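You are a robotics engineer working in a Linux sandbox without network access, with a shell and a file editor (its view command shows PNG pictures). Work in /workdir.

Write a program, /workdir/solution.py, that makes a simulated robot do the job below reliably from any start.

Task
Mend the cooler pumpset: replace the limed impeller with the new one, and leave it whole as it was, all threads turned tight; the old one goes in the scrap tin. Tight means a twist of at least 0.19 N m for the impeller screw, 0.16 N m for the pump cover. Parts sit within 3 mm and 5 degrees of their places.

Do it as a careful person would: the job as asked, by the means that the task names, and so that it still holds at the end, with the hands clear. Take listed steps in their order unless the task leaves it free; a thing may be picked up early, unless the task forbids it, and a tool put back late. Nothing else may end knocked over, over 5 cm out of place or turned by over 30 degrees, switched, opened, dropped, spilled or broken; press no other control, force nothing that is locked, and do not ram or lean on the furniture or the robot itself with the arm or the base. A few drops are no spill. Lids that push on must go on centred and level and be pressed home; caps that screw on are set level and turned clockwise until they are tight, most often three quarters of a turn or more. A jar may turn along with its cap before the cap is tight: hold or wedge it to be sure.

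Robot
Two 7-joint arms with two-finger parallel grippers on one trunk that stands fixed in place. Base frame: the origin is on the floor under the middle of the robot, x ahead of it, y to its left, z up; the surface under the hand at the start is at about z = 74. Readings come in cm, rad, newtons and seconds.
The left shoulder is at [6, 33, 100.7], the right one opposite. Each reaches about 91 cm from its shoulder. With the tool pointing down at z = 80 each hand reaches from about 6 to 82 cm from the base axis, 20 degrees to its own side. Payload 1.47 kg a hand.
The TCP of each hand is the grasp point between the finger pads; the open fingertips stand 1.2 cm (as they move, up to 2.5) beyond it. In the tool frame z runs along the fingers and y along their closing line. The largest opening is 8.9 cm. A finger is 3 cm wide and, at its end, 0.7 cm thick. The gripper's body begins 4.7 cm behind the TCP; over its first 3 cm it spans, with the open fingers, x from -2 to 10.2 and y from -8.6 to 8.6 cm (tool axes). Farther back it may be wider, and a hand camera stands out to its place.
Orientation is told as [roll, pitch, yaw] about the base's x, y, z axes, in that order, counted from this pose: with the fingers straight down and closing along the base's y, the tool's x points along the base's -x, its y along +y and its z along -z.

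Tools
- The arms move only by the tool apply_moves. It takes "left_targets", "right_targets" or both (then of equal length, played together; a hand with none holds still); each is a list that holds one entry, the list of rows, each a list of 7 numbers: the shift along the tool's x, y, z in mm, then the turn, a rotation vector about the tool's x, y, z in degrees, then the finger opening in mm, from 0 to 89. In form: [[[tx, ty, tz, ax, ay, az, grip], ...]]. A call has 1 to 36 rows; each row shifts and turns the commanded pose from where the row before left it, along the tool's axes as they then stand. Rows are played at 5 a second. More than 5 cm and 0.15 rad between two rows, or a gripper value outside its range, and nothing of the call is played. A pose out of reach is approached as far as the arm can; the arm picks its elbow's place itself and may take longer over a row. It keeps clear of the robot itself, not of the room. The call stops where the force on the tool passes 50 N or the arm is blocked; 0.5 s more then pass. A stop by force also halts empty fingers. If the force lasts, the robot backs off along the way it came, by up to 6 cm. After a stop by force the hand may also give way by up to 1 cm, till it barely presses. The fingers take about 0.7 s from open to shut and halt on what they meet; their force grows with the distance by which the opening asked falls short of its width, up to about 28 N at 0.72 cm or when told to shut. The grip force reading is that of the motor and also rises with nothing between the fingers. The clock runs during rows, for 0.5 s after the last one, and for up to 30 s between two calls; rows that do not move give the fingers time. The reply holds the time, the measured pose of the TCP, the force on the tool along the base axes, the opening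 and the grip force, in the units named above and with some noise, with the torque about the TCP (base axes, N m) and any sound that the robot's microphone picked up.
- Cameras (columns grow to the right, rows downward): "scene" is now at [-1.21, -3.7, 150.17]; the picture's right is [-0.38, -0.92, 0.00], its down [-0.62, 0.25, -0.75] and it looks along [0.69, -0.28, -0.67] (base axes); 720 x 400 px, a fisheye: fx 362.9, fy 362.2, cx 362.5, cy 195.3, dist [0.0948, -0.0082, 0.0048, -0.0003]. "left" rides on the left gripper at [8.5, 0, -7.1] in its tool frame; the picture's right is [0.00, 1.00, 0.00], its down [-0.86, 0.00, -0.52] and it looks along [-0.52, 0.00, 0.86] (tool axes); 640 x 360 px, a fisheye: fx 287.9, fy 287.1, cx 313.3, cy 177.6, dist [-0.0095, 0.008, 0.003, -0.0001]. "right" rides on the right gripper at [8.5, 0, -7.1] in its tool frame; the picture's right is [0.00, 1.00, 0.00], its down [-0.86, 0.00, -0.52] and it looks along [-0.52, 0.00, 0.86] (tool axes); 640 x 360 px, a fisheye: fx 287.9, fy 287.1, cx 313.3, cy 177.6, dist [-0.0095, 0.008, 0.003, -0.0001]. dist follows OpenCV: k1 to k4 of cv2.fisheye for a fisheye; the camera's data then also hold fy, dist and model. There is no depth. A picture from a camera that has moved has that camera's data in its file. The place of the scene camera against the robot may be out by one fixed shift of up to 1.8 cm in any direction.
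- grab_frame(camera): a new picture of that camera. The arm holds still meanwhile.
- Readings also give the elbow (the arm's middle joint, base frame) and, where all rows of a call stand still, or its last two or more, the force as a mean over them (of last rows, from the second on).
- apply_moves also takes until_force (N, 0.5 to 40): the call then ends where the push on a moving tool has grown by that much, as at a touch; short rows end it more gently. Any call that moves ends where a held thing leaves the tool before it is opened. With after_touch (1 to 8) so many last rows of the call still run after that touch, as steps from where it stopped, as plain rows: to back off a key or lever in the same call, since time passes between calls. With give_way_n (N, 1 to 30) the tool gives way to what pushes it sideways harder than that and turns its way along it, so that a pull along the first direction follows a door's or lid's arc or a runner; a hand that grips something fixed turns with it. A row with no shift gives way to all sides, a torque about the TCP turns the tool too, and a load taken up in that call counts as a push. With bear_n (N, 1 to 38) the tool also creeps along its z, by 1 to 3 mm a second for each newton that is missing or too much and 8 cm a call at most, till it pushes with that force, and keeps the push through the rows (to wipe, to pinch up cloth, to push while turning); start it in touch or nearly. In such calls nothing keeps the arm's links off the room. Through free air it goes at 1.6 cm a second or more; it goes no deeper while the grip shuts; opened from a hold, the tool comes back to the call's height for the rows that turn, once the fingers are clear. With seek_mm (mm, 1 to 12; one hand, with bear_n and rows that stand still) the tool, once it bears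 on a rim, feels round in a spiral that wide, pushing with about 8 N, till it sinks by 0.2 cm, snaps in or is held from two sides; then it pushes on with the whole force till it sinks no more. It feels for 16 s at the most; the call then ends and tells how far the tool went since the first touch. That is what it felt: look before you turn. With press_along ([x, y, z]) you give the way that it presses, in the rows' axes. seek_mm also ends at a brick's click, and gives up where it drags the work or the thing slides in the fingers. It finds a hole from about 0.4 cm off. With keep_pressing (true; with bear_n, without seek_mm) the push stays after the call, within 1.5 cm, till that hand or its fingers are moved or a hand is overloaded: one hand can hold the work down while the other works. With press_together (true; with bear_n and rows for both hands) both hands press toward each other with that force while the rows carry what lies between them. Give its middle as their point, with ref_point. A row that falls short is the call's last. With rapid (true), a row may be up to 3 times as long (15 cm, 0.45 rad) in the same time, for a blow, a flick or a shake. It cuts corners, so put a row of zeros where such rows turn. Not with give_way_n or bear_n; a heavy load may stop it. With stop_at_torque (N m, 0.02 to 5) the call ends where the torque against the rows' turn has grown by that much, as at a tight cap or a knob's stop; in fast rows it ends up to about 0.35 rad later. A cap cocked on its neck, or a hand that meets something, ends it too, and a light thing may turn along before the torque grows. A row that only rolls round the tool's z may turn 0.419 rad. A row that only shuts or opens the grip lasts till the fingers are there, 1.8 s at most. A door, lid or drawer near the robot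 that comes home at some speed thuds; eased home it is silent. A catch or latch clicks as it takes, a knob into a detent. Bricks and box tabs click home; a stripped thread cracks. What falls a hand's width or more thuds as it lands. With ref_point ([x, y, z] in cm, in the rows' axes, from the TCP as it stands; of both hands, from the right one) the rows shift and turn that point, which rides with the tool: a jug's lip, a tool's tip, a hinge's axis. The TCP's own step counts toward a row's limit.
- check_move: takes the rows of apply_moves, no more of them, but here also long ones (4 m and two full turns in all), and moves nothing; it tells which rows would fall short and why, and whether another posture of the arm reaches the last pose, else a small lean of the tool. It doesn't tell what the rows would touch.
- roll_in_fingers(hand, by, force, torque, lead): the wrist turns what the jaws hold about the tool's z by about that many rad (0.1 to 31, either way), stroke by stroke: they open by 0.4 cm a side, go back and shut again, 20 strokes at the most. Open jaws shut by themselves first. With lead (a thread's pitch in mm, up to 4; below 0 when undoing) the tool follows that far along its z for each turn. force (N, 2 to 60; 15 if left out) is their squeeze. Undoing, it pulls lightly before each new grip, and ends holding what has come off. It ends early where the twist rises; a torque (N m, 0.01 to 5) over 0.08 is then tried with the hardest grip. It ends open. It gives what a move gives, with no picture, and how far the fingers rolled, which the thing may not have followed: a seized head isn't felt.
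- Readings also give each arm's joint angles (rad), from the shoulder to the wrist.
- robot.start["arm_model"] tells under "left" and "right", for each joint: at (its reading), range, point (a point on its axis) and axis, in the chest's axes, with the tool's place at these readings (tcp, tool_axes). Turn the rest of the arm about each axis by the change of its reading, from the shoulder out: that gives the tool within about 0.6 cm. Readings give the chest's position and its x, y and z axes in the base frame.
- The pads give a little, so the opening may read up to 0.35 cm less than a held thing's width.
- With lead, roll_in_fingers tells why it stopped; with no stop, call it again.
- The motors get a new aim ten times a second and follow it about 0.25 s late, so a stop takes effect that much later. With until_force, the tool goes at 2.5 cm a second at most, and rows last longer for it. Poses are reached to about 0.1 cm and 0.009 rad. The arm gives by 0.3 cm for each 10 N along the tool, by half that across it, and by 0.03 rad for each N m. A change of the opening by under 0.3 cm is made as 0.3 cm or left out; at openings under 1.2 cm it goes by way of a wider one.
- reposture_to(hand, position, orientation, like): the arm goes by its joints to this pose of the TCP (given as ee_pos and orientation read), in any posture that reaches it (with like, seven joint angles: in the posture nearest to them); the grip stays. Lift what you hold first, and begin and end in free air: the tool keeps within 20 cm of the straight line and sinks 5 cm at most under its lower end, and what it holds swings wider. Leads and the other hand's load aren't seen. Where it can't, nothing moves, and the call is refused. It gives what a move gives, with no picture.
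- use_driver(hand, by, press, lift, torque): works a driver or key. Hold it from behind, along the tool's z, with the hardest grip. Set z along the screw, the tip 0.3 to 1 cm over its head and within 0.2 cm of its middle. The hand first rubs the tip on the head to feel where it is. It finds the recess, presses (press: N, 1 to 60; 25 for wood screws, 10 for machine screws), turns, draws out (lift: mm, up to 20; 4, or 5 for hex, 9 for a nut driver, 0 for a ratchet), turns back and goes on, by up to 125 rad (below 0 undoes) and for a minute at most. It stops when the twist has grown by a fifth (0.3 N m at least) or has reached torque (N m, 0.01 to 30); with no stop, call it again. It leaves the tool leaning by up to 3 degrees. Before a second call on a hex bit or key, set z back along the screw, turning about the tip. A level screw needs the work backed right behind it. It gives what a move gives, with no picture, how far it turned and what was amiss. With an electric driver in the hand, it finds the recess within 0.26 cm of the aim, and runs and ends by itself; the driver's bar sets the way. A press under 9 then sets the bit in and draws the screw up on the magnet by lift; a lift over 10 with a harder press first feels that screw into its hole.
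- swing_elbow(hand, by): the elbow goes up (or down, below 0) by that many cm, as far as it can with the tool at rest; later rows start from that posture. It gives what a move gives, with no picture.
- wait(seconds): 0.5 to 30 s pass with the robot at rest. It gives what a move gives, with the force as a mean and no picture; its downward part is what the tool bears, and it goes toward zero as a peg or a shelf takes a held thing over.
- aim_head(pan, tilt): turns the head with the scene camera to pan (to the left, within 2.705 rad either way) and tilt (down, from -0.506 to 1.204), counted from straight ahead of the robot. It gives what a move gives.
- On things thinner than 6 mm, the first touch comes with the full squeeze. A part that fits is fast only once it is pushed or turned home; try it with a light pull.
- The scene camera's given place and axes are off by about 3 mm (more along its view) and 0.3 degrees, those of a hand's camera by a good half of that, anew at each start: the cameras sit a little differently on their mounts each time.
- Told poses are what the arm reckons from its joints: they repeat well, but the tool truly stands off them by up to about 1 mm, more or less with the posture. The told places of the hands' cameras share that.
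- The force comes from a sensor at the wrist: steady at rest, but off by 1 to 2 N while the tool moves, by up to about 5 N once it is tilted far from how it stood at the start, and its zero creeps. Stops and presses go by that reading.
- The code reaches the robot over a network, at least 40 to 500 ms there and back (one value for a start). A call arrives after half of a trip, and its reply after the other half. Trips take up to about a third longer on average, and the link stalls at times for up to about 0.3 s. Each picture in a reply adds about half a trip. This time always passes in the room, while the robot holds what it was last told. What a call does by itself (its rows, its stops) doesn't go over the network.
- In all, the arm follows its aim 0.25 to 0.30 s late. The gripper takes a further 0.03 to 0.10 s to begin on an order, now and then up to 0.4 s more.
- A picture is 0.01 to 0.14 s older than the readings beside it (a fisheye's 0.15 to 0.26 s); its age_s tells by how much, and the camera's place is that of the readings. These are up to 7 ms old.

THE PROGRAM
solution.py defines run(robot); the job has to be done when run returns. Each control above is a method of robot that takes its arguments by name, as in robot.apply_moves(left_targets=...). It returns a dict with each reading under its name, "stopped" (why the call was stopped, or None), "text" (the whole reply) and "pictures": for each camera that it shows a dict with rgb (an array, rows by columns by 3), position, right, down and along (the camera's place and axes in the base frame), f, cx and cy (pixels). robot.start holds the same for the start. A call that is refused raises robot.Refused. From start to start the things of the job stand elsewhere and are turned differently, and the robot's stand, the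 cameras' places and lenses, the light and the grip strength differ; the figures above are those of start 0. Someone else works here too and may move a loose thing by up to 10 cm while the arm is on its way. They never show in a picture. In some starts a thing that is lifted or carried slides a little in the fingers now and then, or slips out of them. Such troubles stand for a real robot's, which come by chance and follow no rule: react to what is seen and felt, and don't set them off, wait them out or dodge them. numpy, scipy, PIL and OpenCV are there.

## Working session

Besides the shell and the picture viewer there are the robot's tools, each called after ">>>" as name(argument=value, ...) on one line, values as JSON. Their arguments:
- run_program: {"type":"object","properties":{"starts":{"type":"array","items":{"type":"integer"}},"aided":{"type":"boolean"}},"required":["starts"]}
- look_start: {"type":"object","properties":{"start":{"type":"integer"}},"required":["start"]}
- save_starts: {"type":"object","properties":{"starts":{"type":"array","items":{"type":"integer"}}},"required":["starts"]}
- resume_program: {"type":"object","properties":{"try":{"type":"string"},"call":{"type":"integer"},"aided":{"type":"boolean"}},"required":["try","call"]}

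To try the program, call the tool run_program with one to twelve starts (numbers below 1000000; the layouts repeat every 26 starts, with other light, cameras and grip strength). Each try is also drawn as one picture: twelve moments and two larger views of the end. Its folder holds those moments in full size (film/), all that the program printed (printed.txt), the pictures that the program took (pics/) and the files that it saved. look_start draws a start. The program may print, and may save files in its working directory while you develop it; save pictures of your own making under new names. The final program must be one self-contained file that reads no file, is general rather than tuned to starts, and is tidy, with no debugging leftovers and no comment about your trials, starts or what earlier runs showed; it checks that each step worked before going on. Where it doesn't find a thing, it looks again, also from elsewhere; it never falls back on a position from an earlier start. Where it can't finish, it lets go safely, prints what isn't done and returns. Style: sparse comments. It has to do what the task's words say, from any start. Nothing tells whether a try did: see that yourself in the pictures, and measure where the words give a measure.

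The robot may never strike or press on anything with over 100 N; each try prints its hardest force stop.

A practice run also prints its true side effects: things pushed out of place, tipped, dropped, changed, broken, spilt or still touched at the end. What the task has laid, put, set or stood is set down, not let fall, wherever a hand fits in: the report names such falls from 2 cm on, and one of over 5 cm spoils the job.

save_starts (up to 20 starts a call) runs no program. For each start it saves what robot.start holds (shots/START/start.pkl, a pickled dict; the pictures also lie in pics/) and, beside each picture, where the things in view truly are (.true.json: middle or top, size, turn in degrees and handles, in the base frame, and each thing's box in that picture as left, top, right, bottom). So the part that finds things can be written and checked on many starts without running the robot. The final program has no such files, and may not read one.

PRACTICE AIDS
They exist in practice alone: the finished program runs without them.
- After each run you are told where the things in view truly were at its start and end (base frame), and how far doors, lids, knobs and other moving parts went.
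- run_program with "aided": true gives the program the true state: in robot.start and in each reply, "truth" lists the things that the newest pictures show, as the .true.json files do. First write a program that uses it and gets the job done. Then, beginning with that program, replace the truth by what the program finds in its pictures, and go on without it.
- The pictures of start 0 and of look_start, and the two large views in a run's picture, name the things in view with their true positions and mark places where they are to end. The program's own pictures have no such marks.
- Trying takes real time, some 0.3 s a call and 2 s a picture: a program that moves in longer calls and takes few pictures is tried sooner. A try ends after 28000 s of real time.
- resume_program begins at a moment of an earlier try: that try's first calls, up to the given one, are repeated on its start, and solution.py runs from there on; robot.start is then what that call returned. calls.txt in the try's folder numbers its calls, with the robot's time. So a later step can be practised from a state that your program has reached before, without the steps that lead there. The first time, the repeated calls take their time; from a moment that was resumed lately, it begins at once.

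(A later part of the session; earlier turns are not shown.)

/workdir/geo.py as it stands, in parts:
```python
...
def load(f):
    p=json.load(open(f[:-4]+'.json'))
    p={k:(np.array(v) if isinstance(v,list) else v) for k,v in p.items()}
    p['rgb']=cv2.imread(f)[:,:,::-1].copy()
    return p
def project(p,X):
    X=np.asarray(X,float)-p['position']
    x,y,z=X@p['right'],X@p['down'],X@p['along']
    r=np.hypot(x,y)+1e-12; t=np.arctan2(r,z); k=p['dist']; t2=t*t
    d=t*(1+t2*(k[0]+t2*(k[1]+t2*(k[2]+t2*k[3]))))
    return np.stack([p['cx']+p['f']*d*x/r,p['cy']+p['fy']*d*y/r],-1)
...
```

>>> resume_program(try="008_start0", call=146, aided=true)

```text
start 0: the program ran to its end; ended at 406 s after 10 calls; force stops 0; side effects: kpump driver is still touched; picture: runs/016_start0/film.png
truly, at the start (base frame, cm): new impeller middle [43.8, -19.0, 75.4], turned -116.0 degrees; pump cover middle [65.0, -5.0, 90.6], turned -90.0 degrees; pump strainer middle [65.0, -5.0, 91.3], turned -90.0 degrees; kpump scrap top [58.8, 13.2, 74.4], turned -75.0 degrees
truly, at the end (base frame, cm): new impeller middle [43.8, -19.0, 75.4], turned -116.0 degrees; impeller screw middle [65.0, -5.0, 91.4], turned -119.0 degrees; pump cover middle [52.1, -26.0, 75.9], turned -104.0 degrees; pump strainer middle [50.0, -35.0, 77.8], turned -89.0 degrees; limed impeller middle [65.0, -5.0, 90.3], turned -90.0 degrees; kpump scrap top [58.8, 13.2, 74.4], turned -75.0 degrees; stubby screwdriver middle [64.7, -5.4, 96.7], turned -4.0 degrees; scrap tin middle [58.8, 13.2, 75.6], turned -75.0 degrees; leaflet middle [96.0, 19.2, 87.3], turned -86.0 degrees
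2  t 296.6 [64.09, -5.35, 99.85] [ 3.5  -6.99  0.23] F [0.3, 0.9, -0.8] T [-0.14, 0.06, -0.01] w 3.12 27.5 stop None
4  t 298.4 [64.13, -5.43, 99.8] [ 3.32 -7.51 -0.29] F [0.3, 1.0, -0.8] T [-0.16, 0.05, -0.02] w 3.12 27.7 stop None
[('new impeller', [43.8, -19.0, 75.4]), ('impeller screw', [65.0, -5.0, 91.4]), ('pump cover', [52.1, -26.0, 75.9]), ('pump strainer', [50.0, -35.0, 77.8]), ('limed impeller', [65.0, -5.0, 90.3]), ('kpump scrap', None), ('stubby screwdriver', [64.5, -5.0, 97.5]), ('scrap tin', [58.8, 13.2, 75.6]), ('leaflet', [96.0, 19.2, 87.3])]
5 drv t 333.4 [63.96, -5.38, 99.19] [  5.39  -6.47 -15.13] F [0.3, 1.0, -0.7] T [-0.18, 0.07, -0.02] w 3.12 28.3 stop None
   X ['turned: -2.985'] {'turned': -2.985}
[('new impeller', [43.8, -19.0, 75.4], -116.0), ('impeller screw', [65.0, -5.0, 91.4], 82.0), ('pump cover', [52.1, -26.0, 75.9], -104.0), ('pump strainer', [50.0, -35.0, 77.8], -89.0), ('limed impeller', [65.0, -5.0, 90.3], -90.0), ('kpump scrap', None, -75.0), ('stubby screwdriver', [64.4, -4.9, 96.9], 44.0), ('scrap tin', [58.8, 13.2, 75.6], -75.0), ('leaflet', [96.0, 19.2, 87.3], -86.0)]
   T impeller screw [65.0, -5.0, 91.4] [1.6, 1.6, 1.6] 82.0 0 [90.6, 92.2]
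   T limed impeller [65.0, -5.0, 90.3] [3.7, 3.7, 2.8] -90.0 0 [88.9, 91.7]
   T stubby screwdriver [64.5, -4.9, 96.9] [9.5, 3.6, 3.3] 44.0 77 [91.7, 102.1]
7 drv t 359.0 [64.03, -5.42, 99.26] [ -5.39   6.7  158.88] F [-0.4, 1.5, -1.2] T [-0.2, 0.07, -0.02] w 3.12 27.8 stop None
   X ['turned: -6.248'] {'turned': -6.248}
   T impeller screw [65.0, -5.0, 91.5] [1.6, 1.6, 1.6] 77.0 0 [90.7, 92.3]
   T limed impeller [65.0, -5.0, 90.3] [3.7, 3.7, 2.8] -90.0 0 [88.9, 91.7]
   T stubby screwdriver [64.2, -5.6, 96.9] [9.5, 3.6, 3.3] -32.0 89 [92.0, 101.8]
9 drv t 405.7 [64.14, -5.35, 99.01] [   4.18    8.19 -126.62] F [0.8, 2.0, -0.6] T [-0.18, 0.04, -0.02] w 3.08 27.5 stop the twist has grown
   X ['turned: 11.345', 'stopped: the twist has grown'] {'turned': 11.345}
   T impeller screw [65.0, -5.0, 91.4] [1.6, 1.6, 1.6] -119.0 0 [90.6, 92.2]
   T limed impeller [65.0, -5.0, 90.3] [3.7, 3.7, 2.8] -90.0 0 [88.9, 91.7]
   T stubby screwdriver [64.7, -5.4, 96.7] [9.5, 3.6, 3.3] -4.0 80 [91.6, 101.9]
```

```bash
cd /workdir; head -6 runs/016_start0/printed.txt | cut -c1-500
```

```text
2  t 296.6 [64.09, -5.35, 99.85] [ 3.5  -6.99  0.23] F [0.3, 0.9, -0.8] T [-0.14, 0.06, -0.01] w 3.12 27.5 stop None
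4  t 298.4 [64.13, -5.43, 99.8] [ 3.32 -7.51 -0.29] F [0.3, 1.0, -0.8] T [-0.16, 0.05, -0.02] w 3.12 27.7 stop None
[('new impeller', [43.8, -19.0, 75.4]), ('impeller screw', [65.0, -5.0, 91.4]), ('pump cover', [52.1, -26.0, 75.9]), ('pump strainer', [50.0, -35.0, 77.8]), ('limed impeller', [65.0, -5.0, 90.3]), ('kpump scrap', None), ('stubby screwdriver', [64.5, -5.0, 97.5]), ('scrap tin', [58.8, 13.2, 75.6]), ('leaflet', [96.0, 19.2, 87.3])]
5 drv t 333.4 [63.96, -5.38, 99.19] [  5.39  -6.47 -15.13] F [0.3, 1.0, -0.7] T [-0.18, 0.07, -0.02] w 3.12 28.3 stop None
   X ['turned: -2.985'] {'turned': -2.985}
[('new impeller', [43.8, -19.0, 75.4], -116.0), ('impeller screw', [65.0, -5.0, 91.4], 82.0), ('pump cover', [52.1, -26.0, 75.9], -104.0), ('pump strainer', [50.0, -35.0, 77.8], -89.0), ('limed impeller', [65.0, -5.0, 90.3], -90.0), ('kpump scrap', None, -75.0), ('stubby screwdriver', [64.4, -4.9, 96.9], 44.0), ('scrap tin', [58.8, 13.2, 75.6], -75.0), ('leaflet', [96.0, 19.2, 87.3], -86.0)]
```

```bash
cd /workdir; for d in runs/0*; do echo $d $(stat -c '%y' $d | cut -c12-19) $(stat -c '%y' $d/printed.txt | cut -c12-19) $(tail -1 $d/calls.txt) pics $(ls $d/pics/*.png | wc -l); done; ls -la --time-style=full-iso runs/016_start0/pics | head -8; ps aux | head -20
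```

```text
runs/003_start0 15:50:21 15:50:13 26 34.1 s apply_moves pics 15
runs/004_start0 15:54:48 15:54:22 73 103.5 s apply_moves pics 11
runs/005_start0 16:04:13 16:03:34 104 240.4 s grab_frame pics 9
runs/006_start0 16:11:23 16:10:45 127 267.9 s apply_moves pics 7
runs/007_start0 16:15:49 16:15:00 157 301.4 s grab_frame pics 3
runs/008_start0 16:24:51 16:23:58 152 396.5 s grab_frame pics 10
runs/009_start0 16:35:52 16:35:12 179 544.4 s grab_frame pics 12
runs/010_start0 16:54:25 16:52:57 228 612.4 s apply_moves pics 12
runs/011_start0 17:05:28 17:04:44 271 849.3 s grab_frame pics 13
runs/012_start0 17:19:47 17:18:44 316 929.5 s grab_frame pics 8
runs/013_start0 17:27:00 17:26:04 343 1003.4 s grab_frame pics 7
runs/014_start0 17:38:57 17:37:13 384 1065.6 s grab_frame pics 5
runs/015_start0 17:44:42 17:43:18 380 1067.3 s grab_frame pics 3
runs/016_start0 18:01:34 18:00:38 156 405.9 s grab_frame pics 4
total 1488
drwxr-xr-x 2 agent agent   4096 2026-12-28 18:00:38.777215689 +0000 .
drwxr-xr-x 4 agent agent   4096 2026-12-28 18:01:34.501952005 +0000 ..
-rw-r--r-- 1 agent agent    269 1970-01-01 00:00:00.000000000 +0000 176_right.json
-rw-r--r-- 1 agent agent 371144 1970-01-01 00:00:00.000000000 +0000 176_right.png
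-rw-r--r-- 1 agent agent    272 1970-01-01 00:00:00.000000000 +0000 183_right.json
-rw-r--r-- 1 agent agent 380818 1970-01-01 00:00:00.000000000 +0000 183_right.png
-rw-r--r-- 1 agent agent    273 1970-01-01 00:00:00.000000000 +0000 186_right.json
USER       PID %CPU %MEM    VSZ   RSS TTY      STAT START   TIME COMMAND
root         1  0.2  0.3  65712 13580 ?        S<Ll 15:25   0:20 /process_api --firecracker-init --addr 0.0.0.0:2024 --max-ws-buffer-size 32768 --block-local-connections --log-vsock-port 5002 --control-vsock-port 5001 --listen-vsock-port 2024 --tcp-readiness-only --auth-required
root         2  0.0  0.0      0     0 ?        S    15:25   0:00 [kthreadd]
root         3  0.0  0.0      0     0 ?        S    15:25   0:00 [pool_workqueue_release]
root         4  0.0  0.0      0     0 ?        I<   15:25   0:00 [kworker/R-rcu_gp]
root         5  0.0  0.0      0     0 ?        I<   15:25   0:00 [kworker/R-sync_wq]
root         6  0.0  0.0      0     0 ?        I<   15:25   0:00 [kworker/R-kvfree_rcu_reclaim]
root         7  0.0  0.0      0     0 ?        I<   15:25   0:00 [kworker/R-slub_flushwq]
root         8  0.0  0.0      0     0 ?        I<   15:25   0:00 [kworker/R-netns]
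root        10  0.0  0.0      0     0 ?        I<   15:25   0:00 [kworker/0:0H-kblockd]
root        12  0.0  0.0      0     0 ?        I    15:25   0:00 [kworker/u8:0-events_unbound]
root        13  0.0  0.0      0     0 ?        I<   15:25   0:00 [kworker/R-mm_percpu_wq]
root        14  0.0  0.0      0     0 ?        S    15:25   0:00 [ksoftirqd/0]
root        15  0.0  0.0      0     0 ?        I    15:25   0:00 [rcu_preempt]
root        16  0.0  0.0      0     0 ?        S    15:25   0:00 [rcu_exp_par_gp_kthread_worker/0]
root        17  0.0  0.0      0     0 ?        S    15:25   0:00 [rcu_exp_gp_kthread_worker]
root        18  0.0  0.0      0     0 ?        S    15:25   0:00 [migration/0]
root        19  0.0  0.0      0     0 ?        I<   15:25   0:00 [kworker/R-vmap_drain]
root        20  0.0  0.0      0     0 ?        I<   15:25   0:00 [kworker/R-vmap_drain_helpers]
root        21  0.0  0.0      0     0 ?        S    15:25   0:00 [cpuhp/0]
```

```bash
cd /workdir; cat > colstat.py <<'E'
import pickle,json,numpy as np,cv2
from geo import *
def table_rgb(p):
    X,Y=np.meshgrid(np.arange(28,84,2.),np.arange(-45,45,2.))
    P=np.stack([X,Y,np.full_like(X,74)],-1).reshape(-1,3)
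    uv=project(p,P); H,W=p['rgb'].shape[:2]
    ok=(uv[:,0]>60)&(uv[:,0]<W-60)&(uv[:,1]>2)&(uv[:,1]<H-2)
    c=p['rgb'][uv[ok,1].astype(int),uv[ok,0].astype(int)].astype(float)
    return np.median(c,0)
tiles=[]
for s in range(26):
    d=pickle.load(open(f'shots/{s}/start.pkl','rb'))
    p=d['pictures']['right']
    T={}
    for c in ['scene','left','right']:
        for t in json.load(open(f'shots/{s}/pics/000_{c}.true.json'))['things']: T[t['name']]=t
    t=table_rgb(p); n=cv2.GaussianBlur(p['rgb'].astype(np.float32),(0,0),0.8)/t
    c=np.array(T['pump strainer']['centre'])
    pts={'blue':c+[-2,0,2.2],'imp':np.array(T['new impeller']['centre'])+[-0.9,0,0.5],'tin':np.array(T['kpump scrap']['top']),'board':[c[0]-5,c[1]-4.5,76],'block':[c[0]+2,c[1]-23,77],'yel':[c[0]+4,c[1]-27,84]}
    out=[]
    for k,X in pts.items():
        u,v=np.round(project(p,X)).astype(int)
        if 0<u<640 and 0<v<360:
            q=n[v,u]; out.append('%s %.2f %.2f %.2f'%(k,*q))
    print(s,t.astype(int),' | '.join(out))
    X,Y=np.meshgrid(np.arange(112,14,-0.4),np.arange(70,-70,-0.4),indexing='ij')
    uv=project(p,np.stack([X,Y+c[1],np.full_like(X,74)],-1)).astype(np.float32)
    tiles.append(cv2.remap(np.clip(n*128,0,255).astype(np.uint8)[:,:,::-1].copy(),uv[...,0],uv[...,1],cv2.INTER_LINEAR))
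while len(tiles)%5: tiles.append(tiles[0]*0)
cv2.imwrite('v/a.png',np.vstack([np.hstack(tiles[i:i+5]) for i in range(0,len(tiles),5)]))
E
python3 colstat.py
```

```text
0 [128 133 126] blue 0.32 0.55 0.90 | imp 1.00 0.49 0.12 | tin 1.24 0.42 0.37 | board 0.95 0.72 0.47 | block 0.89 0.67 0.42 | yel 1.32 1.13 0.53
1 [149 148 148] blue 0.32 0.54 0.88 | imp 1.00 0.50 0.15 | tin 1.26 0.46 0.41 | board 0.97 0.75 0.50 | block 0.89 0.68 0.43 | yel 1.29 1.11 0.50
2 [104 105  98] blue 0.32 0.58 0.96 | imp 0.98 0.46 0.09 | tin 1.20 0.40 0.34 | board 0.98 0.75 0.48 | block 0.90 0.66 0.41 | yel 1.38 1.16 0.51
3 [134 136 140] blue 0.32 0.55 0.91 | imp 0.99 0.48 0.12 | tin 1.28 0.46 0.41 | board 1.01 0.78 0.51 | block 0.88 0.66 0.42 | yel 1.27 1.09 0.55
4 [130 128 128] blue 0.47 0.71 1.12 | imp 1.13 0.85 0.73 | tin 1.22 0.41 0.36 | board 1.14 0.88 0.58 | block 0.95 0.72 0.46 | yel 1.37 1.19 0.65
5 [118 121 123] blue 0.27 0.49 0.84 | imp 1.15 0.55 0.14 | tin 1.20 0.41 0.37 | board 0.91 0.70 0.46 | block 0.95 0.72 0.46 | yel 1.37 1.18 0.59
6 [118 117 112] blue 0.31 0.54 0.88 | imp 0.96 0.46 0.10 | tin 1.26 0.43 0.38 | board 1.06 0.82 0.53 | block 0.91 0.67 0.41 | yel 1.48 1.27 0.55
7 [101 103  99] blue 0.26 0.49 0.85 | imp 1.06 0.48 0.09 | tin 1.15 0.38 0.34 | board 0.92 0.70 0.45 | block 1.06 0.79 0.50 | yel 0.27 0.27 0.26
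8 [133 137 133] blue 0.29 0.50 0.82 | imp 0.95 0.45 0.12 | tin 0.51 0.29 0.27 | board 0.98 0.76 0.49 | block 1.00 0.76 0.48 | yel 1.42 1.21 0.54
9 [120 111 100] blue 0.27 0.39 0.58 | imp 0.93 0.42 0.04 | tin 1.20 0.39 0.34 | board 1.01 0.76 0.51 | block 0.81 0.61 0.37 | yel 1.30 1.12 0.50
10 [114 113 120] blue 0.29 0.52 0.85 | imp 0.97 0.45 0.10 | tin 1.14 0.37 0.32 | board 0.97 0.74 0.49 | block 0.88 0.65 0.40 | yel 1.42 1.20 0.52
11 [133 126 123] blue 0.33 0.57 0.93 | imp 1.10 0.54 0.14 | tin 1.18 0.40 0.34 | board 0.89 0.68 0.44 | block 1.00 0.76 0.47 | yel 1.41 1.23 0.59
12 [131 130 136] blue 0.33 0.56 0.91 | imp 0.92 0.43 0.10 | tin 1.11 0.37 0.33 | board 1.00 0.77 0.50 | block 0.95 0.72 0.45 | yel 1.46 1.25 0.56
13 [135 131 126] blue 0.34 0.56 0.91 | imp 1.01 0.47 0.12 | tin 1.11 0.40 0.35 | board 0.93 0.72 0.47 | block 0.98 0.73 0.46 | yel 1.41 1.21 0.55
14 [124 121 114] blue 0.33 0.55 0.92 | imp 1.14 0.55 0.13 | tin 1.27 0.43 0.38 | board 1.07 0.81 0.54 | block 0.91 0.68 0.43 | yel 1.37 1.16 0.52
15 [139 138 141] blue 0.34 0.60 0.99 | imp 1.07 0.51 0.15 | tin 1.16 0.42 0.38 | board 1.01 0.79 0.53 | block 0.89 0.66 0.41 | yel 1.51 1.29 0.58
16 [114 117 118] blue 0.28 0.32 0.40 | imp 1.03 0.47 0.12 | tin 1.28 0.43 0.39 | board 1.07 0.81 0.55 | block 0.74 0.53 0.32 | yel 1.37 1.14 0.51
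17 [109 108 103] blue 0.39 0.67 1.13 | imp 1.06 0.51 0.13 | tin 0.30 0.30 0.31 | board 1.15 0.88 0.59 | block 1.08 0.80 0.50 | yel 0.29 0.27 0.28
18 [119 119 119] blue 0.23 0.45 0.79 | imp 1.08 0.54 0.18 | tin 1.16 0.38 0.34 | board 0.94 0.72 0.46 | block 0.93 0.69 0.43 | yel 1.39 1.18 0.53
19 [119 121 127] blue 0.35 0.56 0.90 | imp 1.15 0.57 0.18 | tin 0.30 0.28 0.28 | board 0.98 0.75 0.49 | block 0.97 0.73 0.46 | yel 0.31 0.29 0.29
20 [129 129 134] blue 0.26 0.48 0.82 | imp 1.20 0.61 0.23 | tin 1.30 0.46 0.41 | board 0.96 0.73 0.48 | block 0.99 0.76 0.48 | yel 1.35 1.18 0.60
21 [145 146 148] blue 0.29 0.48 0.81 | imp 0.97 0.47 0.13 | tin 1.01 0.34 0.31 | board 1.08 0.84 0.56 | block 0.98 0.72 0.45 | yel 0.32 0.31 0.32
22 [121 126 133] blue 0.31 0.54 0.89 | imp 0.81 0.37 0.10 | tin 1.14 0.40 0.34 | board 0.97 0.74 0.48 | block 0.96 0.72 0.46 | yel 0.84 0.72 0.39
23 [114 118 121] blue 0.34 0.57 0.94 | imp 0.80 0.35 0.07 | tin 1.12 0.37 0.34 | board 1.01 0.76 0.50 | block 0.97 0.72 0.46 | yel 1.41 1.20 0.51
24 [120 124 115] blue 0.35 0.59 0.98 | imp 1.39 0.75 0.33 | tin 1.09 0.43 0.39 | board 1.06 0.81 0.54 | block 0.93 0.71 0.44 | yel 1.39 1.18 0.53
25 [128 122 115] blue 0.30 0.52 0.91 | imp 1.07 0.50 0.11 | tin 1.12 0.40 0.34 | board 1.07 0.82 0.54 | block 0.88 0.64 0.38 | yel 0.32 0.31 0.31
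```

View /workdir/v/a.png

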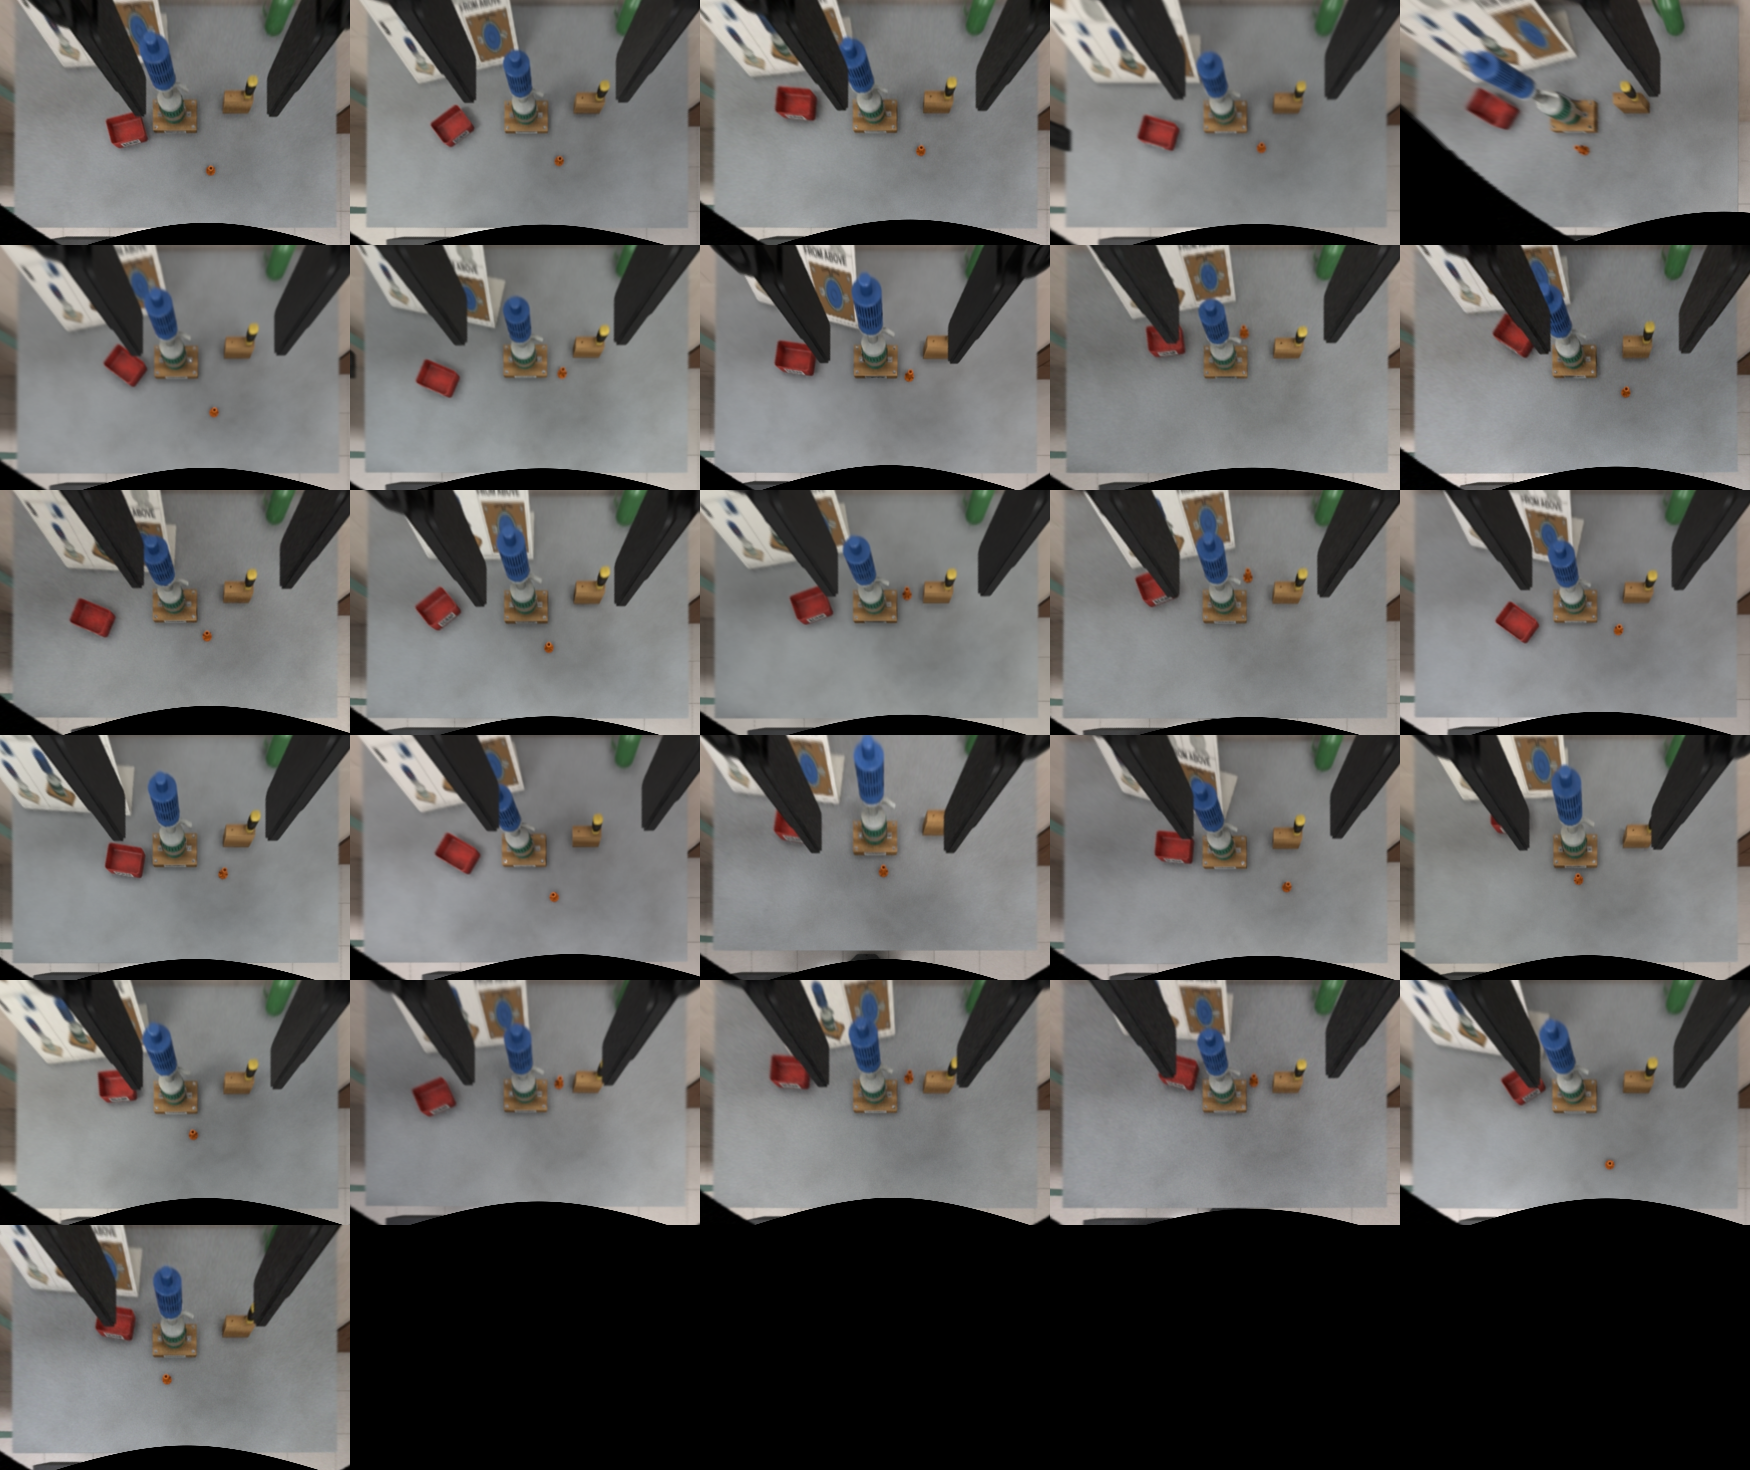

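```bash
cd /workdir && ls && cat lib0.py dbg.py geo.py
```

```text
colstat.py
dbg.py
geo.py
joint.py
lib0.py
main1.py
mont.py
pics
runs
shots
solution.py
start0
summ.py
v
import numpy as np, cv2, json, pickle
from scipy.spatial.transform import Rotation as Rot

R0 = np.diag([-1.0, 1.0, -1.0])

def rpy(r, p, y):
    return Rot.from_euler('xyz', [r, p, y]).as_matrix() @ R0

def down(yaw_deg=0.0, pitch_deg=0.0, roll_deg=0.0):
    return rpy(np.radians(roll_deg), np.radians(pitch_deg), np.radians(yaw_deg))

class Bot:
    def __init__(s, robot):
        s.r = robot
        s.last = robot.start
        s.grip = {h: min(89.0, robot.start[h + '_grip_width'] * 10) for h in ('left', 'right')}
        s.n = 0
    def pose(s, h):
        return np.array(s.last[h + '_ee_pos'], float), rpy(*s.last[h + '_orientation'])
    def call(s, name, quiet=False, **kw):
        rep = getattr(s.r, name)(**kw)
        s.n += 1
        if 'left_ee_pos' in rep: s.last = rep
        return rep
    def show(s, h, tag=''):
        l = s.last
        print(s.n, tag, 't', l['clock'], l[h + '_ee_pos'], np.round(np.degrees(l[h + '_orientation']), 2), 'F', l[h + '_force'], 'T', l[h + '_torque'], 'w', l[h + '_grip_width'], l[h + '_finger_force'], 'stop', l['stopped'])
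    def rows(s, h, p1, R1, step=3.0, rstep=0.12, grip=None):
        p0, Ra = s.pose(h)
        rv = Rot.from_matrix(Ra.T @ R1).as_rotvec()
        n = int(max(1, np.ceil(np.linalg.norm(p1 - p0) / step), np.ceil(np.linalg.norm(rv) / rstep)))
        g = s.grip[h] if grip is None else grip
        out = []
        for i in range(n):
            Ri = Ra @ Rot.from_rotvec(rv * i / n).as_matrix()
            out.append([*(Ri.T @ (p1 - p0) * 10 / n), *np.degrees(rv / n), g])
        return [[float(v) for v in r] for r in out]
    def go(s, h, p, R=None, step=3.0, grip=None, **kw):
        p = np.array(p, float)
        R = s.pose(h)[1] if R is None else R
        rows = s.rows(h, p, R, step, grip=grip)
        if grip is not None: s.grip[h] = grip
        for i in range(0, len(rows), 36):
            rep = s.call('apply_moves', **{h + '_targets': [rows[i:i + 36]]}, **kw)
            if rep['stopped']: break
        return rep
    def hand(s, h, g, n=1):
        s.grip[h] = g
        return s.call('apply_moves', **{h + '_targets': [[[0, 0, 0, 0, 0, 0, g]] * n]})
    def pic(s, cam):
        return s.call('grab_frame', camera=cam)['pictures'][cam]

def yaw_of(R):
    return np.degrees(np.arctan2(-R[1, 0], -R[0, 0]))

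def tr(b, cam, names=None):
    r = b.call('grab_frame', camera=cam)
    for t in r.get('truth', []):
        if names is None or any(n in t['name'] for n in names): print('   T', t['name'], t.get('centre'), t['size'], t['yaw'], t.get('tilt'), t.get('foot_top_z'))
    return r['pictures'][cam]

def extra(r):
    keep=[l for l in r['text'].split('\n') if not l.startswith(('left_','right_','chest','head','clock'))]
    print('   X', keep, {k:v for k,v in r.items() if not k.startswith(('left','right','chest','head','clock','text','truth','pictures','stopped'))})


def spin(b,h,deg):
    n=int(np.ceil(abs(deg)/20))
    return b.call('apply_moves', **{h+'_targets':[[[0,0,0,0,0,deg/n,b.grip[h]]]*n]})

import numpy as np, cv2, json
def load(f):
    p=json.load(open(f[:-4]+'.json'))
    p={k:(np.array(v) if isinstance(v,list) else v) for k,v in p.items()}
    p['rgb']=cv2.imread(f)[:,:,::-1].copy()
    return p
def project(p,X):
    X=np.asarray(X,float)-p['position']
    x,y,z=X@p['right'],X@p['down'],X@p['along']
    r=np.hypot(x,y)+1e-12; t=np.arctan2(r,z); k=p['dist']; t2=t*t
    d=t*(1+t2*(k[0]+t2*(k[1]+t2*(k[2]+t2*k[3]))))
    return np.stack([p['cx']+p['f']*d*x/r,p['cy']+p['fy']*d*y/r],-1)
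def rays(p,uv):
    uv=np.asarray(uv,float)
    x=(uv[...,0]-p['cx'])/p['f']; y=(uv[...,1]-p['cy'])/p['fy']
    d=np.hypot(x,y)+1e-12; t=d.copy(); k=p['dist']
    for _ in range(8):
        t2=t*t; t=d/(1+t2*(k[0]+t2*(k[1]+t2*(k[2]+t2*k[3]))))
    s=np.sin(t)/d
    return (s*x)[...,None]*p['right']+(s*y)[...,None]*p['down']+np.cos(t)[...,None]*p['along']
def onz(p,uv,z):
    r=rays(p,uv); return p['position']+r*((z-p['position'][2])/r[...,2])[...,None]
def sideview(p,c,half,z0,z1,ppc=100):
    # picture resampled on the vertical plane through c facing the camera
    d=np.array(c[:2])-p['position'][:2]; d/=np.linalg.norm(d); s=np.array([d[1],-d[0],0])
    u=np.arange(-half,half,1/ppc); z=np.arange(z1,z0,-1/ppc)
    U,Z=np.meshgrid(u,z); X=np.array([c[0],c[1],0])+U[...,None]*s+Z[...,None]*np.array([0,0,1.])
    uv=project(p,X).astype(np.float32)
    im=cv2.remap(p['rgb'][:,:,::-1].copy(),uv[...,0],uv[...,1],cv2.INTER_CUBIC)
    for zz in np.arange(np.ceil(z0*2)/2,z1,0.5):
        y=int(round((z1-zz)*ppc)); 
        cv2.line(im,(0,y),(25 if zz%1==0 else 12,y),(0,0,255),1); cv2.line(im,(im.shape[1]//2-4,y),(im.shape[1]//2+4,y),(0,0,255),1)
        if zz%1==0: cv2.putText(im,'%g'%zz,(28,y+4),0,0.45,(0,0,255),1)
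    for uu in np.arange(-int(half),half,0.5):
        x=int(round((uu+half)*ppc)); cv2.line(im,(x,0),(x,20 if uu%1==0 else 10),(0,0,255),1)
    return im
def topview(p,c,z,half,ppc=100):
    u=np.arange(-half,half,1/ppc); U,V=np.meshgrid(u,u)
    X=np.stack([c[0]-V,c[1]-U,np.full_like(U,z)],-1)
    uv=project(p,X).astype(np.float32)
    im=cv2.remap(p['rgb'][:,:,::-1].copy(),uv[...,0],uv[...,1],cv2.INTER_CUBIC)
    m=int(half*ppc)
    for uu in np.arange(-int(half),half,0.5):
        x=int(round((uu+half)*ppc)); l=5 if uu%1==0 else 2
        cv2.line(im,(x,m-l),(x,m+l),(0,0,255),1); cv2.line(im,(m-l,x),(m+l,x),(0,0,255),1)
    return im
```

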